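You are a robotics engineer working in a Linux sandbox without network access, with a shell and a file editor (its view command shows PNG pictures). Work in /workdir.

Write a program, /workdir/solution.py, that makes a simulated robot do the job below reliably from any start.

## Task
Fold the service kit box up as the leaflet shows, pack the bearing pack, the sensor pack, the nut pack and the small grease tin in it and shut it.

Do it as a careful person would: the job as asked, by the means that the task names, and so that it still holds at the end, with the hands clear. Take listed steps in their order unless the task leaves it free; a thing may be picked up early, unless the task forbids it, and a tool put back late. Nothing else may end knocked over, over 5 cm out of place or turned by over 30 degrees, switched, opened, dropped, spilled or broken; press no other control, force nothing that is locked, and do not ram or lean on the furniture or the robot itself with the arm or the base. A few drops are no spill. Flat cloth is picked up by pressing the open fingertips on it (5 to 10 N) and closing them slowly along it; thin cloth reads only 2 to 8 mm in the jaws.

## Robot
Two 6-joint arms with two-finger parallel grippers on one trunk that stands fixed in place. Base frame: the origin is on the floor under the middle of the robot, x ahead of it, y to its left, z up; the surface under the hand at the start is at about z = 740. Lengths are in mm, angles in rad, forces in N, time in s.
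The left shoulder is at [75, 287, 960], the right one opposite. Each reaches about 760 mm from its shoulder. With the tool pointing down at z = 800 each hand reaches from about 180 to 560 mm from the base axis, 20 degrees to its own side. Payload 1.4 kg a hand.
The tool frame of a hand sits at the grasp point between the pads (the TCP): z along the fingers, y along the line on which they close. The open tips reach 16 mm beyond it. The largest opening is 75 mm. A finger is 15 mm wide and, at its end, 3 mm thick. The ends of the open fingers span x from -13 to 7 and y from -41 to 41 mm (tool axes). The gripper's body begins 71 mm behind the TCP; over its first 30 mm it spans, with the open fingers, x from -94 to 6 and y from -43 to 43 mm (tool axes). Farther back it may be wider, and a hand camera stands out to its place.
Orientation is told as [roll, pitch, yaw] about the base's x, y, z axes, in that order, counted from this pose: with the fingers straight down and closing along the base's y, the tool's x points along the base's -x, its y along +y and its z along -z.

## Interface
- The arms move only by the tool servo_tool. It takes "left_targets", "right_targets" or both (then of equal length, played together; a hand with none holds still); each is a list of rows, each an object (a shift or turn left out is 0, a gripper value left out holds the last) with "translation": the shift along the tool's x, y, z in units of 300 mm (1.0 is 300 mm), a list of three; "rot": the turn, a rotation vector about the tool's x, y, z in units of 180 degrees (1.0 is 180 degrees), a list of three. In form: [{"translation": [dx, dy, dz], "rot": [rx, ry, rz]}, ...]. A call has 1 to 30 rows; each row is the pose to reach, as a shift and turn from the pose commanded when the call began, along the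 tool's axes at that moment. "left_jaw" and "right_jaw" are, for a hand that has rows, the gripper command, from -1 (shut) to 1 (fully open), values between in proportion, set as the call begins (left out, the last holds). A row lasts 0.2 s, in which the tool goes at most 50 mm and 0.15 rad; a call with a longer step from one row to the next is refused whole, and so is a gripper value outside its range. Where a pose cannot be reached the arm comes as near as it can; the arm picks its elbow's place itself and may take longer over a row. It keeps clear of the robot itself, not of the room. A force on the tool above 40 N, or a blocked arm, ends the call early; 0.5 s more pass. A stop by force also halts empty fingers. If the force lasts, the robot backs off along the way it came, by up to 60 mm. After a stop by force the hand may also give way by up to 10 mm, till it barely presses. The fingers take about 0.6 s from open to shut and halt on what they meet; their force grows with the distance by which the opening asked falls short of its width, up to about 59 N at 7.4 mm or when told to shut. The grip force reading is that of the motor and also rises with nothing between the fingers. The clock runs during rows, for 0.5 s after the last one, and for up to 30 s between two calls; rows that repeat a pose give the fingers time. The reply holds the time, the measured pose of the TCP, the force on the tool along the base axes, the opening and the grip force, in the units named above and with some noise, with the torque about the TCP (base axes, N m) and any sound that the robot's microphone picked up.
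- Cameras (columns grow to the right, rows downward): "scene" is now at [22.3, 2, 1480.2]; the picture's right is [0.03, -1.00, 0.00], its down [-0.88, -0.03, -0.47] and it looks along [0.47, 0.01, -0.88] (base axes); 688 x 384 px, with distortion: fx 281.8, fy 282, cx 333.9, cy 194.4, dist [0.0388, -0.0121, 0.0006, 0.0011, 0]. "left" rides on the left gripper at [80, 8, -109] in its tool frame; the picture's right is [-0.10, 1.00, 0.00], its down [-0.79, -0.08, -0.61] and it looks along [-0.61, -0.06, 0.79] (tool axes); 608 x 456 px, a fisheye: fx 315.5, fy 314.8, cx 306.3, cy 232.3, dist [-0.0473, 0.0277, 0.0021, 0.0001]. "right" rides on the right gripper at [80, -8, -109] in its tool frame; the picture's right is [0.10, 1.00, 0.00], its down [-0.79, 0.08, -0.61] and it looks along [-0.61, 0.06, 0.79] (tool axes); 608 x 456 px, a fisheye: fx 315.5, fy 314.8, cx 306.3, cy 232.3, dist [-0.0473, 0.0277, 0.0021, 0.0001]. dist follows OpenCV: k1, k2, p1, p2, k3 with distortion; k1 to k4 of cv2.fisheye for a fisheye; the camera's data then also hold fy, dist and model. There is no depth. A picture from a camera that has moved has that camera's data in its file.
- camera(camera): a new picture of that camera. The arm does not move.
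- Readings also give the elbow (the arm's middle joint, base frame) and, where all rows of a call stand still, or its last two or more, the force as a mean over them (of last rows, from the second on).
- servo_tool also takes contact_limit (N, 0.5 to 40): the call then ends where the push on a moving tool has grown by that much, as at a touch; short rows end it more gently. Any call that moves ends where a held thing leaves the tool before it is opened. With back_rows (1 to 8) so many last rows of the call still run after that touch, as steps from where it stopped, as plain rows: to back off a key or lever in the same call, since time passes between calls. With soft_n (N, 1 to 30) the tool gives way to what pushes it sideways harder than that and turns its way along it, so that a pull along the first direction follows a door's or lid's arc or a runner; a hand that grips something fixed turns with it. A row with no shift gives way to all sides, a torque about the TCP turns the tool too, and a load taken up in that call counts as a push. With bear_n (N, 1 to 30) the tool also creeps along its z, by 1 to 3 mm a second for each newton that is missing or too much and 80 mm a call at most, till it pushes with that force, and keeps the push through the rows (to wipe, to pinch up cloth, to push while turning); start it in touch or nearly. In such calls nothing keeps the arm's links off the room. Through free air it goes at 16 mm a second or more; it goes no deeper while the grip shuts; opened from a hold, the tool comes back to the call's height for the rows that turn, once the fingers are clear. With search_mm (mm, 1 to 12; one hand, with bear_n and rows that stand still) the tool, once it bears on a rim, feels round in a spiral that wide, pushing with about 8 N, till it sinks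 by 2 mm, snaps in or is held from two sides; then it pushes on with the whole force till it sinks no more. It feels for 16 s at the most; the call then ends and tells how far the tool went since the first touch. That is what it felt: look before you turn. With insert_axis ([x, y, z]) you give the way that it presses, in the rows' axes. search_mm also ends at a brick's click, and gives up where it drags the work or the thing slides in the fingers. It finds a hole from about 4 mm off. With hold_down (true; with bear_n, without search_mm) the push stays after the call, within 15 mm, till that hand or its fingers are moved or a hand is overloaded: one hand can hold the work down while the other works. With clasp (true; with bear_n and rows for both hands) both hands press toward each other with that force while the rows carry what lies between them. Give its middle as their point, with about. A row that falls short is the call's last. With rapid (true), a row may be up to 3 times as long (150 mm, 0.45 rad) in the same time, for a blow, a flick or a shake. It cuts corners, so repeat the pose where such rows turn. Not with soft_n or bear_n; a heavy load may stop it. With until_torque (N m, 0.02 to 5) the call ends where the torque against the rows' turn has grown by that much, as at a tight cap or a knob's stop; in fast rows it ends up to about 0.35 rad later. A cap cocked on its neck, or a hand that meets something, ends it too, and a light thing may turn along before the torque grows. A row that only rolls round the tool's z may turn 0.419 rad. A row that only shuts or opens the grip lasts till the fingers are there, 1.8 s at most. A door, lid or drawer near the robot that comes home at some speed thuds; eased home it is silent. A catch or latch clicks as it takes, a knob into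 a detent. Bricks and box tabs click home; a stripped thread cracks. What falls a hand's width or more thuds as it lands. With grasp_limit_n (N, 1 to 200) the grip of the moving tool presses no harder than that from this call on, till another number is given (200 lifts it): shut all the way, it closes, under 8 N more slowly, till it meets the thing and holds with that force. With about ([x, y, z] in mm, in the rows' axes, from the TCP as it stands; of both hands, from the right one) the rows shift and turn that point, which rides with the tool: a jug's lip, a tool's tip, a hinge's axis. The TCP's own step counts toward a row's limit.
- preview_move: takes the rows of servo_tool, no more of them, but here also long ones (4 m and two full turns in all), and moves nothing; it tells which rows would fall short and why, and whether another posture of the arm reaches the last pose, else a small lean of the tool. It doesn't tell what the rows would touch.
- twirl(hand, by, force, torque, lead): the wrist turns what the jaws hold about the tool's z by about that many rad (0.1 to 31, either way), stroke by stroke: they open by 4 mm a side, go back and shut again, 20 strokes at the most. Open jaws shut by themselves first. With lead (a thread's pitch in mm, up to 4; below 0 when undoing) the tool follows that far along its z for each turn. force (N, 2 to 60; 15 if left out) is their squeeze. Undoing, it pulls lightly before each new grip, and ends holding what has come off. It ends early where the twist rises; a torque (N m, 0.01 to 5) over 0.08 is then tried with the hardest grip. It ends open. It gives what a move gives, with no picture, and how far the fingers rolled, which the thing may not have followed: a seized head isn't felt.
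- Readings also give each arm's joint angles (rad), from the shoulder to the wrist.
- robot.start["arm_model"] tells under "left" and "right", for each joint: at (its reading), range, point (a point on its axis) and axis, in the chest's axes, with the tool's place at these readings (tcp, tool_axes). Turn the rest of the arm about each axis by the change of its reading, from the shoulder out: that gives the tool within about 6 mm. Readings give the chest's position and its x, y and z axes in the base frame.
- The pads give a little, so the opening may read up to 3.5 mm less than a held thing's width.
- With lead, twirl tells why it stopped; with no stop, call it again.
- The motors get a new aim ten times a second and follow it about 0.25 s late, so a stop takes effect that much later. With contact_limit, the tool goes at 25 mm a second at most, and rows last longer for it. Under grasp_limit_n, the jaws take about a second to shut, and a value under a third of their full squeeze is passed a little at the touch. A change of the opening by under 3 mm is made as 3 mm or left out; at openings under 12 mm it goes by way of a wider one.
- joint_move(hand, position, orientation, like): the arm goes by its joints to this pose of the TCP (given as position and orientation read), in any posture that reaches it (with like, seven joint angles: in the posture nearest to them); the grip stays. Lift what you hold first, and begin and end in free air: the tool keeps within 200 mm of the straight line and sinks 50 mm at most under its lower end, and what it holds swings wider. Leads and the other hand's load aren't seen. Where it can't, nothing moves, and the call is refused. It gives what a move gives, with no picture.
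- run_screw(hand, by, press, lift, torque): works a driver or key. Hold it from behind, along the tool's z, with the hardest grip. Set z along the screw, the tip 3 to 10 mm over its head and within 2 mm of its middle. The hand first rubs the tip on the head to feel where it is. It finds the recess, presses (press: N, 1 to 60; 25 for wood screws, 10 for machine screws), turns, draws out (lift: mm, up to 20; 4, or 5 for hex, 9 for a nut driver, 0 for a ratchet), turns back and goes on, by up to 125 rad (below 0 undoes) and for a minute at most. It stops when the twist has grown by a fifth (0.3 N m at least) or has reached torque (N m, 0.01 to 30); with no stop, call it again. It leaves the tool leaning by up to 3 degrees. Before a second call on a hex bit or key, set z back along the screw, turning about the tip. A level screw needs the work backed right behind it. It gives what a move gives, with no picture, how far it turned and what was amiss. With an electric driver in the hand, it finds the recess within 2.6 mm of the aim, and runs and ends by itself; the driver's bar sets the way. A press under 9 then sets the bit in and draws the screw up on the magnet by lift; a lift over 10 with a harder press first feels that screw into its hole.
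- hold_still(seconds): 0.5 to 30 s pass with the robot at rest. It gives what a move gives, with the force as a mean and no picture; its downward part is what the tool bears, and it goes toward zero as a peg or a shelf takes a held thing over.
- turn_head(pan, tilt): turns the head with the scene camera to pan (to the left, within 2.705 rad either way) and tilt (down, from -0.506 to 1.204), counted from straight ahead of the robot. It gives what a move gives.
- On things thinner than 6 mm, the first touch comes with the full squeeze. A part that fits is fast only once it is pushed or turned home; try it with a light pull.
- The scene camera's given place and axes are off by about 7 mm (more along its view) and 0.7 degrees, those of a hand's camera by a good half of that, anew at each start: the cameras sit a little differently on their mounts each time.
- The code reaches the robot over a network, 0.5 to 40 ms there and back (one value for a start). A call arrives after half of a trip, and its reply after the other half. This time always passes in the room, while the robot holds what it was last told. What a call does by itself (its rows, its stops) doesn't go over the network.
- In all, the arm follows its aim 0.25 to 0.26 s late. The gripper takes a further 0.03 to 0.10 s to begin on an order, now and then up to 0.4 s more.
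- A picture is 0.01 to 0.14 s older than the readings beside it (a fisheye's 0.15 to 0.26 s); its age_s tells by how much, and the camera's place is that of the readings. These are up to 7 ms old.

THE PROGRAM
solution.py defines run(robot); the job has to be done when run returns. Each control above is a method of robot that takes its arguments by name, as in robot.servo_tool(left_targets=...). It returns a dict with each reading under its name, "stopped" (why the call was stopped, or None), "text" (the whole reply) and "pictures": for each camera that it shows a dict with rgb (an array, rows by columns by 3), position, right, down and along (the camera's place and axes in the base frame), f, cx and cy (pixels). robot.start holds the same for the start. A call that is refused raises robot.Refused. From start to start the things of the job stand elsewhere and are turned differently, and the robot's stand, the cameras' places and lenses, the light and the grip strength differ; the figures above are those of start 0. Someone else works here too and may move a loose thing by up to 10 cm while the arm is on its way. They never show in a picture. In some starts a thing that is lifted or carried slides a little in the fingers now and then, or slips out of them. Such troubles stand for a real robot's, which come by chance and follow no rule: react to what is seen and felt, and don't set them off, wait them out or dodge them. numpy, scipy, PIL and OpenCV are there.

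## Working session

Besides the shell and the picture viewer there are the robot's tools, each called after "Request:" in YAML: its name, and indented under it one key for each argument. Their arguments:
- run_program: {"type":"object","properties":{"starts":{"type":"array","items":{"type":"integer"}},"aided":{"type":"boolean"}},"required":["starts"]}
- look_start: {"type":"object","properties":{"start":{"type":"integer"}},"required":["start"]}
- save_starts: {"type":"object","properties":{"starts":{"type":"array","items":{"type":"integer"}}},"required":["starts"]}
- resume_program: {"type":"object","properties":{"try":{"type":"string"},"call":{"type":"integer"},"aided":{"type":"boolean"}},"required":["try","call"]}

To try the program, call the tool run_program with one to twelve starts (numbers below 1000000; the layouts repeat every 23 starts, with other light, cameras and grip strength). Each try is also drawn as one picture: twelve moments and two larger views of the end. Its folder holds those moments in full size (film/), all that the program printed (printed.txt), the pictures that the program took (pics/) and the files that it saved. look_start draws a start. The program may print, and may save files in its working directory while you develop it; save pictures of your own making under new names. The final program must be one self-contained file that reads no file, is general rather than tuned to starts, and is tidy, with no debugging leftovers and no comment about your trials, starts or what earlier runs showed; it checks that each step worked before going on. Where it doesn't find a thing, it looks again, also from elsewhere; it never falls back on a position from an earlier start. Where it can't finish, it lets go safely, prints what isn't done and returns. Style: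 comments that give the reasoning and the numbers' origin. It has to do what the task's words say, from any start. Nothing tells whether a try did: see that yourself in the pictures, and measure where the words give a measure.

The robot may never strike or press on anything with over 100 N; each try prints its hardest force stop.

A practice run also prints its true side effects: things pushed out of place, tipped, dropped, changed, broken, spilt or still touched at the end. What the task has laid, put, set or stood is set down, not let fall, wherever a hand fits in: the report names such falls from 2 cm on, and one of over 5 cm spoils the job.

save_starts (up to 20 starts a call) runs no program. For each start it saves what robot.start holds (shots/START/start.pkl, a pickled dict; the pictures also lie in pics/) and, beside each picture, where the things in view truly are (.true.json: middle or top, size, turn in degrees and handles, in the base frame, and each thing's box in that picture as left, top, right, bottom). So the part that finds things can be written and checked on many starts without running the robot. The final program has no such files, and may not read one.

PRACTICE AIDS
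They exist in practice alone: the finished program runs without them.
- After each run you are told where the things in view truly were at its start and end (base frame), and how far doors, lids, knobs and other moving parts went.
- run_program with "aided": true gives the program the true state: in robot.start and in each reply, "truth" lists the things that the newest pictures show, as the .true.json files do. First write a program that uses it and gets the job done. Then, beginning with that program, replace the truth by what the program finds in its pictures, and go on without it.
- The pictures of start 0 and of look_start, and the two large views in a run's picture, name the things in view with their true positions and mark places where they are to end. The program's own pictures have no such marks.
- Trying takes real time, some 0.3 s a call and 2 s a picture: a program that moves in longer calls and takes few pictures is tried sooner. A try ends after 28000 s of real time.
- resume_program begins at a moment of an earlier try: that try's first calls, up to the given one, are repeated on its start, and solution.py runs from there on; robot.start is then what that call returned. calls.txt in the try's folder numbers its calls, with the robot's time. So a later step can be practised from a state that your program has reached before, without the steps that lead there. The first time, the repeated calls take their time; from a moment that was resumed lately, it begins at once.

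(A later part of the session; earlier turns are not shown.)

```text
truly, at the start (base frame, mm): service kit box middle [329.0, 133.0, 741.0], turned 5.0 degrees; bearing pack middle [429.0, -118.0, 749.0], turned -113.0 degrees; service kit box inside top [329.0, 134.0, 743.0], turned 5.0 degrees; sensor pack middle [558.0, -38.0, 749.0], turned 165.0 degrees; nut pack middle [518.0, -277.0, 749.0], turned -90.0 degrees; small grease tin middle [265.0, -197.0, 749.0], turned 132.0 degrees; service kit box front wall middle [338.0, 31.0, 741.0], turned to -0.0 degrees (shut 90.0, open 0.0); service kit box wall top middle [340.0, 2.0, 741.0], turned to -0.0 degrees (shut 90.0, open 0.0); service kit box inner wall middle [343.0, -26.0, 741.0], turned to -0.0 degrees (shut 90.0, open 0.0); service kit box left front ear middle [221.0, 20.0, 741.0], turned to -0.0 degrees (shut 90.0, open 0.0); service kit box left side middle [212.0, 123.0, 741.0], turned to -0.0 degrees (shut 90.0, open 0.0); service kit box right front ear middle [454.0, 41.0, 741.0], turned to -0.0 degrees (shut 90.0, open 0.0); service kit box right side middle [446.0, 143.0, 741.0], turned to 0.0 degrees (shut 90.0, open 0.0); service kit box back wall middle [320.0, 235.0, 741.0], turned to -0.0 degrees (shut 90.0, open 0.0); service kit box left back ear middle [204.0, 224.0, 741.0], turned to 0.0 degrees (shut 90.0, open 0.0); service kit box right back ear middle [437.0, 244.0, 741.0], turned to 0.0 degrees (shut 90.0, open 0.0)
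truly, at the end (base frame, mm): service kit box middle [368.0, -3.0, 742.0], turned 32.0 degrees; bearing pack middle [437.0, -220.0, 749.0], turned 180.0 degrees; service kit box inside top [367.0, -2.0, 743.0], turned 32.0 degrees; sensor pack middle [534.0, -198.0, 749.0], turned 90.0 degrees; nut pack middle [518.0, -277.0, 749.0], turned -90.0 degrees; small grease tin middle [265.0, -197.0, 749.0], turned 132.0 degrees; service kit box back wall middle [313.0, 84.0, 742.0], turned to 0.0 degrees (shut 90.0, open 0.0); service kit box left back ear middle [271.0, 25.0, 771.0], turned to 87.0 degrees (shut 90.0, open 0.0); service kit box right back ear middle [384.0, 96.0, 770.0], turned to 86.8 degrees (shut 90.0, open 0.0); service kit box inner wall middle [444.0, -125.0, 766.0], turned to 58.6 degrees (shut 90.0, open 0.0); service kit box wall top middle [437.0, -114.0, 742.0], turned to 8.5 degrees (shut 90.0, open 0.0); service kit box left front ear middle [351.0, -102.0, 771.0], turned to 86.2 degrees (shut 90.0, open 0.0); service kit box right front ear middle [464.0, -34.0, 770.0], turned to 81.7 degrees (shut 90.0, open 0.0); service kit box front wall middle [422.0, -90.0, 741.0], turned to -0.0 degrees (shut 90.0, open 0.0); service kit box right side middle [448.0, 47.0, 767.0], turned to 82.9 degrees (shut 90.0, open 0.0); service kit box left side middle [287.0, -53.0, 767.0], turned to 81.8 degrees (shut 90.0, open 0.0)
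truly, parts that move: service kit box front wall turns from 90 (shut) to 0 (open) degrees: -0 at the start, -0.3 to 7.4 on the way, -0 at the end; service kit box wall top turns from 90 (shut) to 0 (open) degrees: -0 at the start, -0.3 to 21.2 on the way, 8.5 at the end; service kit box inner wall turns from 90 (shut) to 0 (open) degrees: -0 at the start, -0 to 101.1 on the way, 58.6 at the end; service kit box left front ear turns from 90 (shut) to 0 (open) degrees: -0 at the start, -9 to 149.5 on the way, 86.2 at the end; service kit box left side turns from 90 (shut) to 0 (open) degrees: -0 at the start, -0 to 140.5 on the way, 81.8 at the end; service kit box right front ear turns from 90 (shut) to 0 (open) degrees: -0 at the start, -6.7 to 141.6 on the way, 81.7 at the end; service kit box right side turns from 90 (shut) to 0 (open) degrees: 0 at the start, 0 to 139.2 on the way, 82.9 at the end; service kit box back wall turns from 90 (shut) to 0 (open) degrees: -0 at the start, -1.3 to 1.4 on the way, 0 at the end
FAILED Defeat('the sweep of the front has not worked') 
end call 823 1624s real 1838s cpu 200s

start 104: the program ran to its end; ended at 1686 s after 901 calls; force stops 0; side effects: none; picture: runs/114_start104/film.png
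truly, at the start (base frame, mm): service kit box middle [426.0, 207.0, 741.0], turned 10.0 degrees; bearing pack middle [314.0, -142.0, 749.0], turned -99.0 degrees; service kit box inside top [426.0, 208.0, 743.0], turned 10.0 degrees; sensor pack middle [428.0, -252.0, 749.0], turned -5.0 degrees; nut pack middle [494.0, -110.0, 749.0], turned 72.0 degrees; small grease tin middle [303.0, -262.0, 749.0], turned 134.0 degrees; service kit box left front ear middle [329.0, 85.0, 741.0], turned to -0.0 degrees (shut 90.0, open 0.0); service kit box left side middle [311.0, 186.0, 741.0], turned to 0.0 degrees (shut 90.0, open 0.0); service kit box wall top middle [449.0, 77.0, 741.0], turned to -0.0 degrees (shut 90.0, open 0.0); service kit box front wall middle [444.0, 106.0, 741.0], turned to -0.0 degrees (shut 90.0, open 0.0); service kit box inner wall middle [454.0, 49.0, 741.0], turned to -0.0 degrees (shut 90.0, open 0.0); service kit box left back ear middle [293.0, 286.0, 741.0], turned to 0.0 degrees (shut 90.0, open 0.0); service kit box back wall middle [408.0, 307.0, 741.0], turned to -0.0 degrees (shut 90.0, open 0.0); service kit box right front ear middle [559.0, 126.0, 741.0], turned to -0.0 degrees (shut 90.0, open 0.0); service kit box right side middle [541.0, 227.0, 741.0], turned to 0.0 degrees (shut 90.0, open 0.0); service kit box left lid wing middle [285.0, 387.0, 741.0], turned to 0.0 degrees (shut 90.0, open 0.0)
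truly, at the end (base frame, mm): service kit box middle [402.0, 27.0, 741.0], turned 9.0 degrees; service kit box back wall middle [390.0, 104.0, 767.0], turned to 87.6 degrees (shut 90.0, open 0.0)
truly, parts that move: service kit box left front ear turns from 90 (shut) to 0 (open) degrees: -0 at the start, -10.7 to 149.5 on the way, 89.6 at the end; service kit box left side turns from 90 (shut) to 0 (open) degrees: 0 at the start, 0 to 141.3 on the way, 89.6 at the end; service kit box wall top turns from 90 (shut) to 0 (open) degrees: -0 at the start, -0.2 to 89.4 on the way, 88.5 at the end; service kit box front wall turns from 90 (shut) to 0 (open) degrees: -0 at the start, -0.1 to 91.4 on the way, 89.4 at the end; service kit box inner wall turns from 90 (shut) to 0 (open) degrees: -0 at the start, -0 to 121.6 on the way, 90.7 at the end; service kit box left back ear turns from 90 (shut) to 0 (open) degrees: 0 at the start, -10.9 to 150.1 on the way, 89.4 at the end; service kit box back wall turns from 90 (shut) to 0 (open) degrees: -0 at the start, -1.1 to 90.5 on the way, 87.6 at the end; service kit box right front ear turns from 90 (shut) to 0 (open) degrees: -0 at the start, -4.8 to 149.8 on the way, 89.6 at the end
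DONE
end call 901 1686s real 1854s cpu 114s

start 105: the program ran to its end; ended at 278 s after 166 calls; force stops 0; side effects: none; picture: runs/114_start105/film.png
truly, at the start (base frame, mm): service kit box middle [494.0, 169.0, 741.0], turned 6.0 degrees; bearing pack middle [600.0, -197.0, 749.0], turned 53.0 degrees; service kit box inside top [494.0, 170.0, 743.0], turned 6.0 degrees; sensor pack middle [499.0, -220.0, 749.0], turned -80.0 degrees; nut pack middle [595.0, -112.0, 749.0], turned 157.0 degrees; small grease tin middle [395.0, -93.0, 749.0], turned 143.0 degrees; service kit box left side middle [377.0, 156.0, 741.0], turned to 0.0 degrees (shut 90.0, open 0.0); service kit box left front ear middle [388.0, 54.0, 741.0], turned to -0.0 degrees (shut 90.0, open 0.0); service kit box left back ear middle [367.0, 257.0, 741.0], turned to 0.0 degrees (shut 90.0, open 0.0); service kit box front wall middle [505.0, 67.0, 741.0], turned to -0.0 degrees (shut 90.0, open 0.0); service kit box wall top middle [508.0, 38.0, 741.0], turned to -0.0 degrees (shut 90.0, open 0.0); service kit box back wall middle [483.0, 270.0, 741.0], turned to -0.0 degrees (shut 90.0, open 0.0); service kit box inner wall middle [511.0, 10.0, 741.0], turned to -0.0 degrees (shut 90.0, open 0.0); service kit box left lid wing middle [366.0, 358.0, 741.0], turned to 0.0 degrees (shut 90.0, open 0.0); service kit box lid middle [472.0, 367.0, 741.0], turned to 0.0 degrees (shut 90.0, open 0.0); service kit box right side middle [610.0, 181.0, 741.0], turned to 0.0 degrees (shut 90.0, open 0.0)
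truly, at the end (base frame, mm): service kit box middle [547.0, 166.0, 742.0], turned 1.0 degrees; bearing pack middle [600.0, -197.0, 749.0], turned 53.0 degrees; service kit box inside top [547.0, 168.0, 743.0], turned 1.0 degrees; sensor pack middle [499.0, -220.0, 749.0], turned -80.0 degrees; nut pack middle [595.0, -112.0, 749.0], turned 157.0 degrees; small grease tin middle [395.0, -93.0, 749.0], turned 143.0 degrees; service kit box left side middle [453.0, 165.0, 767.0], turned to 85.8 degrees (shut 90.0, open 0.0); service kit box inner wall middle [548.0, 6.0, 742.0], turned to 0.1 degrees (shut 90.0, open 0.0); service kit box wall top middle [548.0, 35.0, 742.0], turned to -0.1 degrees (shut 90.0, open 0.0); service kit box front wall middle [548.0, 64.0, 742.0], turned to -0.0 degrees (shut 90.0, open 0.0); service kit box left front ear middle [451.0, 63.0, 767.0], turned to -6.1 degrees (shut 90.0, open 0.0); service kit box left back ear middle [449.0, 267.0, 767.0], turned to -6.4 degrees (shut 90.0, open 0.0); service kit box back wall middle [546.0, 268.0, 742.0], turned to 0.0 degrees (shut 90.0, open 0.0); service kit box right front ear middle [665.0, 65.0, 742.0], turned to 0.0 degrees (shut 90.0, open 0.0); service kit box left lid wing middle [438.0, 367.0, 742.0], turned to 0.0 degrees (shut 90.0, open 0.0); service kit box lid middle [545.0, 365.0, 741.0], turned to 0.0 degrees (shut 90.0, open 0.0)
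truly, parts that move: service kit box left side turns from 90 (shut) to 0 (open) degrees: 0 at the start, 0 to 144.6 on the way, 85.8 at the end; service kit box left front ear turns from 90 (shut) to 0 (open) degrees: -0 at the start, -18.7 to -0 on the way, -6.1 at the end; service kit box left back ear turns from 90 (shut) to 0 (open) degrees: 0 at the start, -19 to 0 on the way, -6.4 at the end; service kit box front wall turns from 90 (shut) to 0 (open) degrees: -0 at the start, -0 to 0.1 on the way, -0 at the end; service kit box wall top turns from 90 (shut) to 0 (open) degrees: -0 at the start, -0.1 to -0 on the way, -0.1 at the end; service kit box back wall turns from 90 (shut) to 0 (open) degrees: -0 at the start, -0.1 to -0 on the way, 0 at the end; service kit box inner wall turns from 90 (shut) to 0 (open) degrees: -0 at the start, -0 to 0.1 on the way, 0.1 at the end; service kit box left lid wing turns from 90 (shut) to 0 (open) degrees: 0 at the start, 0 to 0 on the way, 0 at the end
FAILED Defeat('the arms have no way to do the pinch of the side+') 
end call 166 278s real 265s cpu 20s

start 106: the program ran to its end; ended at 1615 s after 875 calls; force stops 0; side effects: none; picture: runs/114_start106/film.png
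truly, at the start (base frame, mm): service kit box middle [474.0, 154.0, 741.0], turned 19.0 degrees; bearing pack middle [577.0, -271.0, 749.0], turned 104.0 degrees; service kit box inside top [474.0, 156.0, 743.0], turned 19.0 degrees; sensor pack middle [519.0, -126.0, 749.0], turned -30.0 degrees; nut pack middle [617.0, -90.0, 749.0], turned -51.0 degrees; small grease tin middle [349.0, -180.0, 749.0], turned -100.0 degrees; service kit box left side middle [364.0, 116.0, 741.0], turned to 0.0 degrees (shut 90.0, open 0.0); service kit box left back ear middle [331.0, 212.0, 741.0], turned to 0.0 degrees (shut 90.0, open 0.0); service kit box left front ear middle [397.0, 19.0, 741.0], turned to -0.0 degrees (shut 90.0, open 0.0); service kit box back wall middle [441.0, 251.0, 741.0], turned to -0.0 degrees (shut 90.0, open 0.0); service kit box front wall middle [508.0, 57.0, 741.0], turned to -0.0 degrees (shut 90.0, open 0.0); service kit box left lid wing middle [308.0, 311.0, 741.0], turned to 0.0 degrees (shut 90.0, open 0.0); service kit box wall top middle [517.0, 30.0, 741.0], turned to -0.0 degrees (shut 90.0, open 0.0); service kit box inner wall middle [527.0, 3.0, 741.0], turned to -0.0 degrees (shut 90.0, open 0.0); service kit box lid middle [409.0, 342.0, 741.0], turned to 0.0 degrees (shut 90.0, open 0.0); service kit box right side middle [585.0, 192.0, 741.0], turned to 0.0 degrees (shut 90.0, open 0.0)
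truly, at the end (base frame, mm): service kit box middle [408.0, 19.0, 741.0], turned -9.0 degrees; service kit box inside top [408.0, 20.0, 743.0], turned -9.0 degrees; service kit box left back ear middle [357.0, 101.0, 767.0], turned to 89.4 degrees (shut 90.0, open 0.0)
truly, parts that move: service kit box left side turns from 90 (shut) to 0 (open) degrees: 0 at the start, 0 to 146 on the way, 89.7 at the end; service kit box left back ear turns from 90 (shut) to 0 (open) degrees: 0 at the start, -22.7 to 149.2 on the way, 89.4 at the end; service kit box left front ear turns from 90 (shut) to 0 (open) degrees: -0 at the start, -22.4 to 149.6 on the way, 89.6 at the end; service kit box back wall turns from 90 (shut) to 0 (open) degrees: -0 at the start, -1.9 to 90.5 on the way, 87.6 at the end; service kit box front wall turns from 90 (shut) to 0 (open) degrees: -0 at the start, -0.1 to 90.6 on the way, 89.4 at the end; service kit box left lid wing turns from 90 (shut) to 0 (open) degrees: 0 at the start, 0 to 162.3 on the way, 96.3 at the end; service kit box wall top turns from 90 (shut) to 0 (open) degrees: -0 at the start, -0 to 89.3 on the way, 88.3 at the end; service kit box inner wall turns from 90 (shut) to 0 (open) degrees: -0 at the start, -0 to 121 on the way, 90.9 at the end
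DONE
end call 875 1615s real 1827s cpu 115s

start 107: the program ran to its end; ended at 1604 s after 815 calls; force stops 0; side effects: none; picture: runs/114_start107/film.png
truly, at the start (base frame, mm): service kit box middle [555.0, 146.0, 741.0], turned 37.0 degrees; bearing pack middle [614.0, -122.0, 749.0], turned 105.0 degrees; service kit box inside top [554.0, 147.0, 743.0], turned 37.0 degrees; sensor pack middle [524.0, -108.0, 749.0], turned 12.0 degrees; nut pack middle [429.0, -121.0, 749.0], turned 7.0 degrees; small grease tin middle [369.0, -261.0, 749.0], turned -106.0 degrees; service kit box left back ear middle [400.0, 156.0, 741.0], turned to 0.0 degrees (shut 90.0, open 0.0); service kit box left lid wing middle [347.0, 243.0, 741.0], turned to 0.0 degrees (shut 90.0, open 0.0); service kit box left side middle [461.0, 75.0, 741.0], turned to 0.0 degrees (shut 90.0, open 0.0); service kit box left front ear middle [524.0, -7.0, 741.0], turned to -0.0 degrees (shut 90.0, open 0.0); service kit box back wall middle [493.0, 227.0, 741.0], turned to -0.0 degrees (shut 90.0, open 0.0); service kit box lid middle [434.0, 304.0, 741.0], turned to 0.0 degrees (shut 90.0, open 0.0); service kit box lid flap middle [378.0, 378.0, 741.0], turned to 0.0 degrees (shut 90.0, open 0.0); service kit box front wall middle [617.0, 64.0, 741.0], turned to -0.0 degrees (shut 90.0, open 0.0); service kit box wall top middle [634.0, 41.0, 741.0], turned to -0.0 degrees (shut 90.0, open 0.0); service kit box inner wall middle [651.0, 19.0, 741.0], turned to -0.0 degrees (shut 90.0, open 0.0)
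truly, at the end (base frame, mm): service kit box middle [398.0, 47.0, 741.0], turned -12.0 degrees; service kit box left back ear middle [351.0, 132.0, 767.0], turned to 89.4 degrees (shut 90.0, open 0.0); service kit box back wall middle [414.0, 123.0, 767.0], turned to 87.5 degrees (shut 90.0, open 0.0)
truly, parts that move: service kit box left back ear turns from 90 (shut) to 0 (open) degrees: 0 at the start, -13 to 150.1 on the way, 89.4 at the end; service kit box left lid wing turns from 90 (shut) to 0 (open) degrees: 0 at the start, 0 to 155.2 on the way, 92.1 at the end; service kit box left side turns from 90 (shut) to 0 (open) degrees: 0 at the start, 0 to 142.3 on the way, 89.6 at the end; service kit box left front ear turns from 90 (shut) to 0 (open) degrees: -0 at the start, -12.8 to 149.4 on the way, 89.6 at the end; service kit box back wall turns from 90 (shut) to 0 (open) degrees: -0 at the start, -1.2 to 90.5 on the way, 87.5 at the end; service kit box lid turns from 90 (shut) to 0 (open) degrees: 0 at the start, -10.6 to 92.7 on the way, 92.7 at the end; service kit box lid flap turns from 90 (shut) to 0 (open) degrees: 0 at the start, 0 to 117.3 on the way, 87 at the end; service kit box front wall turns from 90 (shut) to 0 (open) degrees: -0 at the start, -0.2 to 91.1 on the way, 89.4 at the end
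DONE
end call 815 1604s real 1942s cpu 257s

start 108: the program ran to its end; ended at 1650 s after 853 calls; force stops 0; side effects: none; picture: runs/114_start108/film.png
truly, at the start (base frame, mm): service kit box middle [425.0, 211.0, 741.0], turned -14.0 degrees; bearing pack middle [505.0, -7.0, 749.0], turned -131.0 degrees; service kit box inside top [426.0, 213.0, 743.0], turned -14.0 degrees; sensor pack middle [410.0, -41.0, 749.0], turned 94.0 degrees; nut pack middle [402.0, -110.0, 749.0], turned -57.0 degrees; small grease tin middle [707.0, -69.0, 749.0], turned 0.0 degrees; service kit box left front ear middle [287.0, 139.0, 741.0], turned to -0.0 degrees (shut 90.0, open 0.0); service kit box left side middle [311.0, 239.0, 741.0], turned to -0.0 degrees (shut 90.0, open 0.0); service kit box front wall middle [401.0, 112.0, 741.0], turned to -0.0 degrees (shut 90.0, open 0.0); service kit box wall top middle [394.0, 84.0, 741.0], turned to -0.0 degrees (shut 90.0, open 0.0); service kit box inner wall middle [388.0, 56.0, 741.0], turned to -0.0 degrees (shut 90.0, open 0.0); service kit box left back ear middle [335.0, 338.0, 741.0], turned to 0.0 degrees (shut 90.0, open 0.0); service kit box back wall middle [449.0, 311.0, 741.0], turned to -0.0 degrees (shut 90.0, open 0.0); service kit box right front ear middle [515.0, 84.0, 741.0], turned to -0.0 degrees (shut 90.0, open 0.0); service kit box right side middle [539.0, 184.0, 741.0], turned to 0.0 degrees (shut 90.0, open 0.0); service kit box left lid wing middle [369.0, 433.0, 741.0], turned to 0.0 degrees (shut 90.0, open 0.0)
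truly, at the end (base frame, mm): service kit box middle [406.0, 21.0, 742.0], turned -9.0 degrees; bearing pack middle [581.0, -157.0, 749.0], turned -90.0 degrees; service kit box inside top [407.0, 22.0, 743.0], turned -9.0 degrees; sensor pack middle [483.0, -199.0, 749.0], turned 90.0 degrees; nut pack middle [403.0, -216.0, 749.0], turned 0.0 degrees; small grease tin middle [707.0, -69.0, 749.0], turned 0.0 degrees; service kit box left back ear middle [351.0, 106.0, 772.0], turned to 86.7 degrees (shut 90.0, open 0.0); service kit box back wall middle [423.0, 122.0, 742.0], turned to 0.0 degrees (shut 90.0, open 0.0); service kit box inner wall middle [383.0, -121.0, 766.0], turned to 59.3 degrees (shut 90.0, open 0.0); service kit box left side middle [312.0, 36.0, 767.0], turned to 80.1 degrees (shut 90.0, open 0.0); service kit box right back ear middle [483.0, 84.0, 770.0], turned to 86.3 degrees (shut 90.0, open 0.0); service kit box wall top middle [385.0, -109.0, 742.0], turned to 9.1 degrees (shut 90.0, open 0.0); service kit box left front ear middle [328.0, -42.0, 772.0], turned to 86.5 degrees (shut 90.0, open 0.0); service kit box right front ear middle [458.0, -66.0, 770.0], turned to 82.0 degrees (shut 90.0, open 0.0); service kit box front wall middle [390.0, -80.0, 741.0], turned to -0.0 degrees (shut 90.0, open 0.0); service kit box right side middle [499.0, 6.0, 767.0], turned to 83.9 degrees (shut 90.0, open 0.0)
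truly, parts that move: service kit box left front ear turns from 90 (shut) to 0 (open) degrees: -0 at the start, -11.5 to 149.3 on the way, 86.5 at the end; service kit box left side turns from 90 (shut) to 0 (open) degrees: -0 at the start, -0 to 141.6 on the way, 80.1 at the end; service kit box front wall turns from 90 (shut) to 0 (open) degrees: -0 at the start, -1.5 to 7.3 on the way, -0 at the end; service kit box wall top turns from 90 (shut) to 0 (open) degrees: -0 at the start, -0.2 to 21.8 on the way, 9.1 at the end; service kit box inner wall turns from 90 (shut) to 0 (open) degrees: -0 at the start, -0 to 101.7 on the way, 59.3 at the end; service kit box left back ear turns from 90 (shut) to 0 (open) degrees: 0 at the start, -11.7 to 149.4 on the way, 86.7 at the end; service kit box back wall turns from 90 (shut) to 0 (open) degrees: -0 at the start, -1.2 to 0.4 on the way, 0 at the end; service kit box right front ear turns from 90 (shut) to 0 (open) degrees: -0 at the start, -11.1 to 142.2 on the way, 82 at the end
FAILED Defeat('the sweep of the front has not worked') 
end call 853 1650s real 1881s cpu 228s

start 109: the program ran to its end; ended at 1783 s after 913 calls; force stops 0; side effects: none; picture: runs/114_start109/film.png
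truly, at the start (base frame, mm): service kit box middle [366.0, 372.0, 741.0], turned 33.0 degrees; bearing pack middle [405.0, -175.0, 749.0], turned 107.0 degrees; service kit box inside top [365.0, 374.0, 743.0], turned 33.0 degrees; sensor pack middle [287.0, -4.0, 749.0], turned 92.0 degrees; nut pack middle [381.0, 75.0, 749.0], turned 109.0 degrees; small grease tin middle [296.0, -136.0, 749.0], turned 21.0 degrees; service kit box left side middle [268.0, 308.0, 741.0], turned to 0.0 degrees (shut 90.0, open 0.0); service kit box left front ear middle [325.0, 222.0, 741.0], turned to -0.0 degrees (shut 90.0, open 0.0); service kit box front wall middle [422.0, 287.0, 741.0], turned to -0.0 degrees (shut 90.0, open 0.0); service kit box left back ear middle [212.0, 393.0, 741.0], turned to 0.0 degrees (shut 90.0, open 0.0); service kit box wall top middle [438.0, 263.0, 741.0], turned to -0.0 degrees (shut 90.0, open 0.0); service kit box back wall middle [309.0, 458.0, 741.0], turned to -0.0 degrees (shut 90.0, open 0.0); service kit box inner wall middle [454.0, 239.0, 741.0], turned to -0.0 degrees (shut 90.0, open 0.0); service kit box right side middle [463.0, 437.0, 741.0], turned to -0.0 degrees (shut 90.0, open 0.0); service kit box right front ear middle [520.0, 351.0, 741.0], turned to -0.0 degrees (shut 90.0, open 0.0); service kit box left lid wing middle [165.0, 482.0, 741.0], turned to 0.0 degrees (shut 90.0, open 0.0)
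truly, at the end (base frame, mm): service kit box middle [409.0, 23.0, 741.0], turned 18.0 degrees; service kit box inside top [409.0, 25.0, 743.0], turned 18.0 degrees; service kit box back wall middle [385.0, 97.0, 767.0], turned to 87.7 degrees (shut 90.0, open 0.0)
truly, parts that move: service kit box left side turns from 90 (shut) to 0 (open) degrees: 0 at the start, 0 to 141.6 on the way, 89.7 at the end; service kit box left front ear turns from 90 (shut) to 0 (open) degrees: -0 at the start, -11.4 to 149.3 on the way, 89.6 at the end; service kit box front wall turns from 90 (shut) to 0 (open) degrees: -0 at the start, -0.1 to 91.6 on the way, 89.4 at the end; service kit box left back ear turns from 90 (shut) to 0 (open) degrees: 0 at the start, -11.6 to 149.4 on the way, 89.5 at the end; service kit box wall top turns from 90 (shut) to 0 (open) degrees: -0 at the start, -0.1 to 89.8 on the way, 88.5 at the end; service kit box back wall turns from 90 (shut) to 0 (open) degrees: -0 at the start, -1.1 to 90.8 on the way, 87.7 at the end; service kit box inner wall turns from 90 (shut) to 0 (open) degrees: -0 at the start, -0 to 121.2 on the way, 90.7 at the end; service kit box right side turns from 90 (shut) to 0 (open) degrees: -0 at the start, -0 to 139.4 on the way, 89.7 at the end
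DONE
end call 913 1783s real 2017s cpu 176s

start 110: the program ran to its end; ended at 1749 s after 922 calls; force stops 0; side effects: none; picture: runs/114_start110/film.png
truly, at the start (base frame, mm): service kit box middle [402.0, 145.0, 741.0], turned -36.0 degrees; bearing pack middle [445.0, -81.0, 749.0], turned 31.0 degrees; service kit box inside top [403.0, 147.0, 743.0], turned -36.0 degrees; sensor pack middle [310.0, -74.0, 749.0], turned -89.0 degrees; nut pack middle [347.0, -147.0, 749.0], turned -134.0 degrees; small grease tin middle [538.0, -173.0, 749.0], turned 74.0 degrees; service kit box left side middle [307.0, 214.0, 741.0], turned to 0.0 degrees (shut 90.0, open 0.0); service kit box left front ear middle [247.0, 130.0, 741.0], turned to -0.0 degrees (shut 90.0, open 0.0); service kit box left back ear middle [366.0, 296.0, 741.0], turned to 0.0 degrees (shut 90.0, open 0.0); service kit box front wall middle [343.0, 62.0, 741.0], turned to -0.0 degrees (shut 90.0, open 0.0); service kit box back wall middle [462.0, 228.0, 741.0], turned to -0.0 degrees (shut 90.0, open 0.0); service kit box wall top middle [326.0, 39.0, 741.0], turned to -0.0 degrees (shut 90.0, open 0.0); service kit box inner wall middle [309.0, 16.0, 741.0], turned to -0.0 degrees (shut 90.0, open 0.0); service kit box right side middle [497.0, 77.0, 741.0], turned to 0.0 degrees (shut 90.0, open 0.0); service kit box right front ear middle [438.0, -6.0, 741.0], turned to -0.0 degrees (shut 90.0, open 0.0); service kit box right back ear middle [556.0, 160.0, 741.0], turned to 0.0 degrees (shut 90.0, open 0.0)
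truly, at the end (base frame, mm): service kit box middle [409.0, 32.0, 741.0], turned 11.0 degrees; service kit box inside top [409.0, 34.0, 743.0], turned 11.0 degrees; sensor pack middle [375.0, 4.0, 752.0], turned -79.0 degrees; service kit box back wall middle [394.0, 108.0, 767.0], turned to 87.6 degrees (shut 90.0, open 0.0); service kit box left back ear middle [333.0, 92.0, 767.0], turned to 89.4 degrees (shut 90.0, open 0.0)
truly, parts that move: service kit box left side turns from 90 (shut) to 0 (open) degrees: 0 at the start, 0 to 147.4 on the way, 89.5 at the end; service kit box left front ear turns from 90 (shut) to 0 (open) degrees: -0 at the start, -26.8 to 149.6 on the way, 89.6 at the end; service kit box left back ear turns from 90 (shut) to 0 (open) degrees: 0 at the start, -27.2 to 149.3 on the way, 89.4 at the end; service kit box front wall turns from 90 (shut) to 0 (open) degrees: -0 at the start, -0.8 to 92.4 on the way, 89.4 at the end; service kit box back wall turns from 90 (shut) to 0 (open) degrees: -0 at the start, -1.5 to 90.5 on the way, 87.6 at the end; service kit box wall top turns from 90 (shut) to 0 (open) degrees: -0 at the start, -0.2 to 90 on the way, 88.9 at the end; service kit box inner wall turns from 90 (shut) to 0 (open) degrees: -0 at the start, -0 to 122.3 on the way, 90.3 at the end; service kit box right side turns from 90 (shut) to 0 (open) degrees: 0 at the start, 0 to 137.7 on the way, 89.5 at the end
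DONE
end call 922 1749s real 1994s cpu 170s

start 111: the program ran to its end; ended at 1693 s after 833 calls; force stops 0; side effects: none; picture: runs/114_start111/film.png
truly, at the start (base frame, mm): service kit box middle [447.0, 259.0, 741.0], turned 3.0 degrees; bearing pack middle [364.0, -80.0, 749.0], turned 26.0 degrees; service kit box inside top [447.0, 261.0, 743.0], turned 3.0 degrees; sensor pack middle [301.0, 28.0, 749.0], turned 9.0 degrees; nut pack middle [527.0, -42.0, 749.0], turned -133.0 degrees; small grease tin middle [389.0, -230.0, 749.0], turned 67.0 degrees; service kit box left side middle [330.0, 253.0, 741.0], turned to 0.0 degrees (shut 90.0, open 0.0); service kit box left back ear middle [325.0, 355.0, 741.0], turned to 0.0 degrees (shut 90.0, open 0.0); service kit box left front ear middle [335.0, 151.0, 741.0], turned to -0.0 degrees (shut 90.0, open 0.0); service kit box back wall middle [442.0, 361.0, 741.0], turned to -0.0 degrees (shut 90.0, open 0.0); service kit box front wall middle [452.0, 157.0, 741.0], turned to -0.0 degrees (shut 90.0, open 0.0); service kit box wall top middle [453.0, 128.0, 741.0], turned to -0.0 degrees (shut 90.0, open 0.0); service kit box inner wall middle [454.0, 99.0, 741.0], turned to -0.0 degrees (shut 90.0, open 0.0); service kit box left lid wing middle [331.0, 456.0, 741.0], turned to 0.0 degrees (shut 90.0, open 0.0); service kit box lid middle [437.0, 458.0, 741.0], turned to 0.0 degrees (shut 90.0, open 0.0); service kit box right side middle [564.0, 264.0, 741.0], turned to 0.0 degrees (shut 90.0, open 0.0)
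truly, at the end (base frame, mm): service kit box middle [400.0, 43.0, 742.0], turned -22.0 degrees; bearing pack middle [295.0, -266.0, 749.0], turned 0.0 degrees; service kit box inside top [401.0, 44.0, 743.0], turned -22.0 degrees; sensor pack middle [474.0, -303.0, 749.0], turned -90.0 degrees; nut pack middle [514.0, -225.0, 749.0], turned -180.0 degrees; small grease tin middle [376.0, -284.0, 749.0], turned 76.0 degrees; service kit box left back ear middle [365.0, 137.0, 771.0], turned to 86.8 degrees (shut 90.0, open 0.0); service kit box back wall middle [438.0, 138.0, 742.0], turned to 0.0 degrees (shut 90.0, open 0.0); service kit box right back ear middle [492.0, 89.0, 771.0], turned to 82.3 degrees (shut 90.0, open 0.0); service kit box inner wall middle [347.0, -92.0, 765.0], turned to 64.8 degrees (shut 90.0, open 0.0); service kit box left side middle [312.0, 78.0, 767.0], turned to 81.3 degrees (shut 90.0, open 0.0); service kit box wall top middle [352.0, -79.0, 742.0], turned to 0.8 degrees (shut 90.0, open 0.0); service kit box right front ear middle [434.0, -54.0, 771.0], turned to 81.5 degrees (shut 90.0, open 0.0); service kit box left front ear middle [311.0, -3.0, 771.0], turned to 87.1 degrees (shut 90.0, open 0.0); service kit box front wall middle [363.0, -53.0, 741.0], turned to -0.0 degrees (shut 90.0, open 0.0); service kit box right side middle [489.0, 7.0, 767.0], turned to 80.7 degrees (shut 90.0, open 0.0)
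truly, parts that move: service kit box left side turns from 90 (shut) to 0 (open) degrees: 0 at the start, 0 to 146.6 on the way, 81.3 at the end; service kit box left back ear turns from 90 (shut) to 0 (open) degrees: 0 at the start, -24.5 to 149.5 on the way, 86.8 at the end; service kit box left front ear turns from 90 (shut) to 0 (open) degrees: -0 at the start, -24.2 to 149.5 on the way, 87.1 at the end; service kit box back wall turns from 90 (shut) to 0 (open) degrees: -0 at the start, -1.1 to 0.7 on the way, 0 at the end; service kit box front wall turns from 90 (shut) to 0 (open) degrees: -0 at the start, -0.1 to 7.1 on the way, -0 at the end; service kit box wall top turns from 90 (shut) to 0 (open) degrees: -0 at the start, -0.2 to 14.6 on the way, 0.8 at the end; service kit box inner wall turns from 90 (shut) to 0 (open) degrees: -0 at the start, -0 to 110.7 on the way, 64.8 at the end; service kit box left lid wing turns from 90 (shut) to 0 (open) degrees: 0 at the start, 0 to 0.1 on the way, 0.1 at the end
FAILED Defeat('the sweep of the front has not worked') 
end call 833 1693s real 1910s cpu 232s
```

```bash
cd /workdir; for s in 103 108 111; do echo "#### $s"; grep -n -B7 -A12 -m1 "== sweep of the front" runs/114_start$s/log.txt | cut -c1-190; done; echo; grep -h "== sweep of the front" runs/114_start{101,102,104,106,107,109,110}/log.txt runs/112_*/log.txt | cut -c1-120
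```

```text
#### 103
70-  #58 l 748s 159/163 d[ 2.8 -2.   0.5] be-=85
71--- advance call 360 748s real 846s box [404.3  50.1 -12.6]
72-== twist of the front ear+: right 12 [142, 1, 0, 89] (0, 102) call 360
73-held 793s call 378  | r [ 59.1 -32.3  23.6] want [ 61.3 -34.1  23.5] F [-0.8 -1.3  0. ] w 2.2 37.4
74-  #61 l 802s 127/143 d[-0.4  0.1 -0.2] fe+=82?
75-  #62 r 802s 76/80 d[0.3 0.2 0.7] fe+=80
76--- advance call 385 802s real 912s box [404.4  50.6 -12.5]
77:== sweep of the front: right 38 [0, [0.1, 0.2, -1.0]] (0, 35) call 385
78-  #65 l 860s 66/66 d[-1.5 -0.4  0. ] f=5? i=57?
79-  #66 r 860s 90/90 d[1.4 0.8 0.1] f=4 i=62
80--- advance call 418 860s real 971s box [404.9  50.8 -12.5]
81-== sweep of the front: right 35 [0, [0.1, 0.2, -1.0]] (0, 35) call 418
82-  #69 l 912s 65/65 d[-0.1 -1.2 -0. ] f=5? i=57?
83-  #70 r 912s 87/87 d[1.  0.5 0.2] f=2 i=62
84--- advance call 451 912s real 1025s box [405.1  51.3 -12.4]
85-== sweep of the front: right 36 [0, [0.1, 0.2, -1.0]] (0, 35) call 451
86-  #73 l 965s 64/64 d[-0.7 -0.2 -0. ] f=9? i=37?
87-  #74 r 965s 132/138 d[ 0.1  0.5 -0.4] f=2 i=65
88--- advance call 482 965s real 1079s box [405.1  50.9 -12.5]
89-== sweep of the front: right 35 [0, [0.1, 0.2, -1.0]] (0, 35) call 482
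#### 108
77-== drag of the box: left 45 ['side-', 0, -1, 0, 1] None call 376
78--- advance call 392 826s real 964s box [404.   52.7 -12.2]
79-== twist of the front ear+: right 12 [142, 1, 0, 89] (0, 102) call 392
80-held 870s call 408  | r [ 61.4 -32.7  25.9] want [ 61.3 -34.1  23.5] F [-1.9 -0.8 -1.1] w 2.3 33.8
81-  #61 l 879s 167/174 d[-0.2 -0.4 -0.4] fe+=80?
82-  #62 r 879s 70/74 d[-0.2  0.3  0.2] fe+=80
83--- advance call 415 879s real 1025s box [405.   52.7 -11.9]
84:== sweep of the front: right 38 [0, [0.1, 0.2, -1.0]] (0, 35) call 415
85-  #65 l 938s 75/75 d[-0.7 -0.4 -0.1] f=5? i=60?
86-  #66 r 938s 86/89 d[-0.2  0.4  0.5] f=4 i=61
87--- advance call 449 938s real 1084s box [406.   53.1 -12. ]
88-== sweep of the front: right 33 [0, [0.0, 0.5, -0.9]] (0, 35) call 449
89-  #69 l 989s 75/75 d[-0.3 -0.8 -0.2] f=5? i=63?
90-  #70 r 989s 91/102 d[ 0.4  1.2 -0.3] f=6 i=61
91--- advance call 480 989s real 1136s box [406.   52.9 -12. ]
92-== sweep of the front: right 34 [0, [-0.1, 0.2, -1.0]] (0, 35) call 480
93-  #73 l 1044s 99/99 d[-0.2 -0.1 -0.3] f=7? i=57?
94-  #74 r 1044s 83/84 d[-0.4  0.3 -0. ] f=4 i=63
95--- advance call 513 1044s real 1195s box [405.8  52.4 -12.1]
96-== sweep of the front: right 38 [0, [0.1, 0.2, -1.0]] (0, 35) call 513
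#### 111
63-== drag of the box: left 45 ['side-', 0, -1, 0, 1] None call 327
64--- advance call 339 771s real 889s box [403.7  52.3 -11.6]
65-== twist of the front ear+: right 12 [142, 1, 0, 89] (0, 102) call 339
66-held 816s call 355  | r [ 60.6 -33.9  22.6] want [ 61.3 -34.1  23.5] F [-1.  -0.5  3.2] w 2.5 36.9
67-  #54 l 825s 154/170 d[-0.1  0.1 -0.2] fe+=79?
68-  #55 r 825s 83/88 d[ 0.2 -0.3 -0.1] fe+=80
69--- advance call 362 825s real 952s box [403.5  52.7 -11.3]
70:== sweep of the front: right 38 [0, [0.1, 0.2, -1.0]] (0, 35) call 362
71-  #58 l 881s 70/70 d[-0.6 -1.4  0. ] f=2? i=70?
72-  #59 r 881s 90/90 d[0.6 0.4 0. ] f=2 i=62
73--- advance call 395 881s real 1010s box [404.3  54.1 -11.3]
74-== sweep of the front: right 34 [0, [0.0, 0.5, -0.9]] (0, 35) call 395
75-  #62 l 932s 69/69 d[-0.2 -0.7  0. ] f=5? i=55?
76-  #63 r 932s 133/135 d[ 1.   0.9 -0.4] f=2 i=62
77--- advance call 424 932s real 1063s box [404.3  53.6 -11.3]
78-== sweep of the front: right 32 [0, [0.2, 0.4, -0.9]] (0, 35) call 424
79-  #66 l 985s 69/69 d[-0.3 -1.3 -0.1] f=2? i=69?
80-  #67 r 985s 132/135 d[1.  0.7 0.1] f=2 i=62
81--- advance call 457 985s real 1117s box [404.1  54.  -11.4]
82-== sweep of the front: right 34 [0, [0.1, 0.2, -1.0]] (0, 35) call 457

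== sweep of the front: right 36 [59, [0.1, 0.2, -1.0]] (0, 35) call 307
== sweep of the front: right 36 [-59, [0.1, 0.2, -1.0]] (0, 35) call 466
== sweep of the front: right 36 [59, [0.1, 0.2, -1.0]] (0, 35) call 379
== sweep of the front: right 37 [59, [0.1, 0.2, -1.0]] (0, 35) call 354
== sweep of the front: right 38 [0, [0.1, 0.2, -1.0]] (0, 35) call 368
== sweep of the front: right 38 [0, [0.1, 0.2, -1.0]] (0, 35) call 380
== sweep of the front: right 38 [0, [0.1, 0.2, -1.0]] (0, 35) call 385
== sweep of the front: right 37 [0, [0.1, 0.2, -1.0]] (0, 35) call 367
== sweep of the front: right 35 [0, [0.1, 0.2, -1.0]] (0, 35) call 398
== sweep of the front: right 38 [0, [0.1, 0.2, -1.0]] (0, 35) call 337
== sweep of the front: right 38 [0, [0.1, 0.2, -1.0]] (0, 35) call 352
== sweep of the front: right 38 [0, [0.1, 0.2, -1.0]] (0, 35) call 412
== sweep of the front: right 38 [0, [0.1, 0.2, -1.0]] (0, 35) call 350
== sweep of the front: right 37 [0, [0.1, 0.2, -1.0]] (0, 35) call 379
== sweep of the front: right 38 [0, [0.1, 0.2, -1.0]] (0, 35) call 349
== sweep of the front: right 37 [-59, [0.1, 0.2, -1.0]] (0, 35) call 338
== sweep of the front: right 36 [0, [0.1, 0.2, -1.0]] (0, 35) call 354
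== sweep of the front: right 35 [-59, [-0.1, 0.2, -1.0]] (0, 35) call 343
== sweep of the front: right 37 [0, [-0.1, 0.2, -1.0]] (0, 35) call 356
== sweep of the front: right 36 [-59, [-0.1, 0.2, -1.0]] (0, 35) call 305
```

```bash
cd /workdir && sed -n '/^class Pinch/,/^class Twist/p' src/f_fold.py | sed -n '28,200p'
```

```text
            inward *= np.clip((35 - tilt) / 20, 0, 1) * (1 if start < 8 else 0.6)
            key = key_at(C, (-5, 0, z), across(90 + tilt, sign, lean), (corner, -sign * opening / 2, TIP), (-inward * press, 0, -press))
            return Step(key, opening, box.but({name: tilt + lead}), touching, **manner)

        wide = span + 14
        steps = [step(40, -4.5, wide), step(17, -4.5, wide, exact=True), step(7, -4.5, wide), step(0, -4.5, wide, 1, speed=12),
                 step(0, -4.5, wide, 14, speed=12, weighs=True), step(0, -4.5, wide, weight, speed=12),
                 step(0, -4.5, wide, weight, 0.31, speed=12), step(0, -4.5, span + 2, weight, 0.31, grip=11)]
        steps += [step(0, tilt, span + 1, weight, 0.31, grip=11, spin=5) for tilt in np.linspace(-4.5, top, 4)[1:]]
        steps[-1].hold = 8
        steps += [Step(steps[-1].key.pushing((0, 0, -press)), 75, steps[-1].box, touching) for press in (10, 0)]
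        return steps + [drawn_out(steps[-1], 50, box)]

    def outcome(self, box):
        return {"inner" if self.name == "top" else self.name: (15, 10)}


class Sweep(Work):
    """Push a panel whose edge is off the table so far past its place that it stays there when it springs back."""
    TOPS = {"side": 150, "front": 90, "wing": 155}

    def __init__(self, name, places=()):
        super().__init__(name, places)
        # Held beyond the floor, the box would fold at the crease opposite the wall.
        kind = name.rstrip("+-")
        self.top, self.spots = self.TOPS[kind], {"side": HOLDING_SPOTS, "front": FLOOR_SPOTS, "wing": LID_SPOTS}[kind]

    def options(self, eyes, box):
        outward = box.crease(self.name)[:3, 0]
        return [(cost + extra + max(-flank_slope(R, outward), 0), (along, R))
                for extra, along in edge_spots(self.name) for cost, R in leanings(np.eye(4), -outward, 15)]

    def plan(self, box, along, R):
        steps = push_plan(box, self.name, self.top, along, R)
        steps[-1].hold = 10
        # The way back ends where the panel no longer follows.
        steps += [Step(step.key.pushing((0, 0, 0)), 0, step.box, step.touching) for step in steps[-2:2:-1]
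                  if step.box.angles[self.name] > SET * self.top - 15]
        return steps + [drawn_out(steps[-1], 55)]

    def outcome(self, box):
        if self.name == "front":
            return {"front": (42, 15), "inner": (30, 15)}
        # The hand that holds the lid down reaches over the back ears, and may have brushed them.
        ears = {ear: (box.angles[ear], 12) for ear in ("back ear+", "back ear-") if self.spots is LID_SPOTS}
        return {self.name: (SET * self.top, 25), **ears}


class Twist(Work):
```

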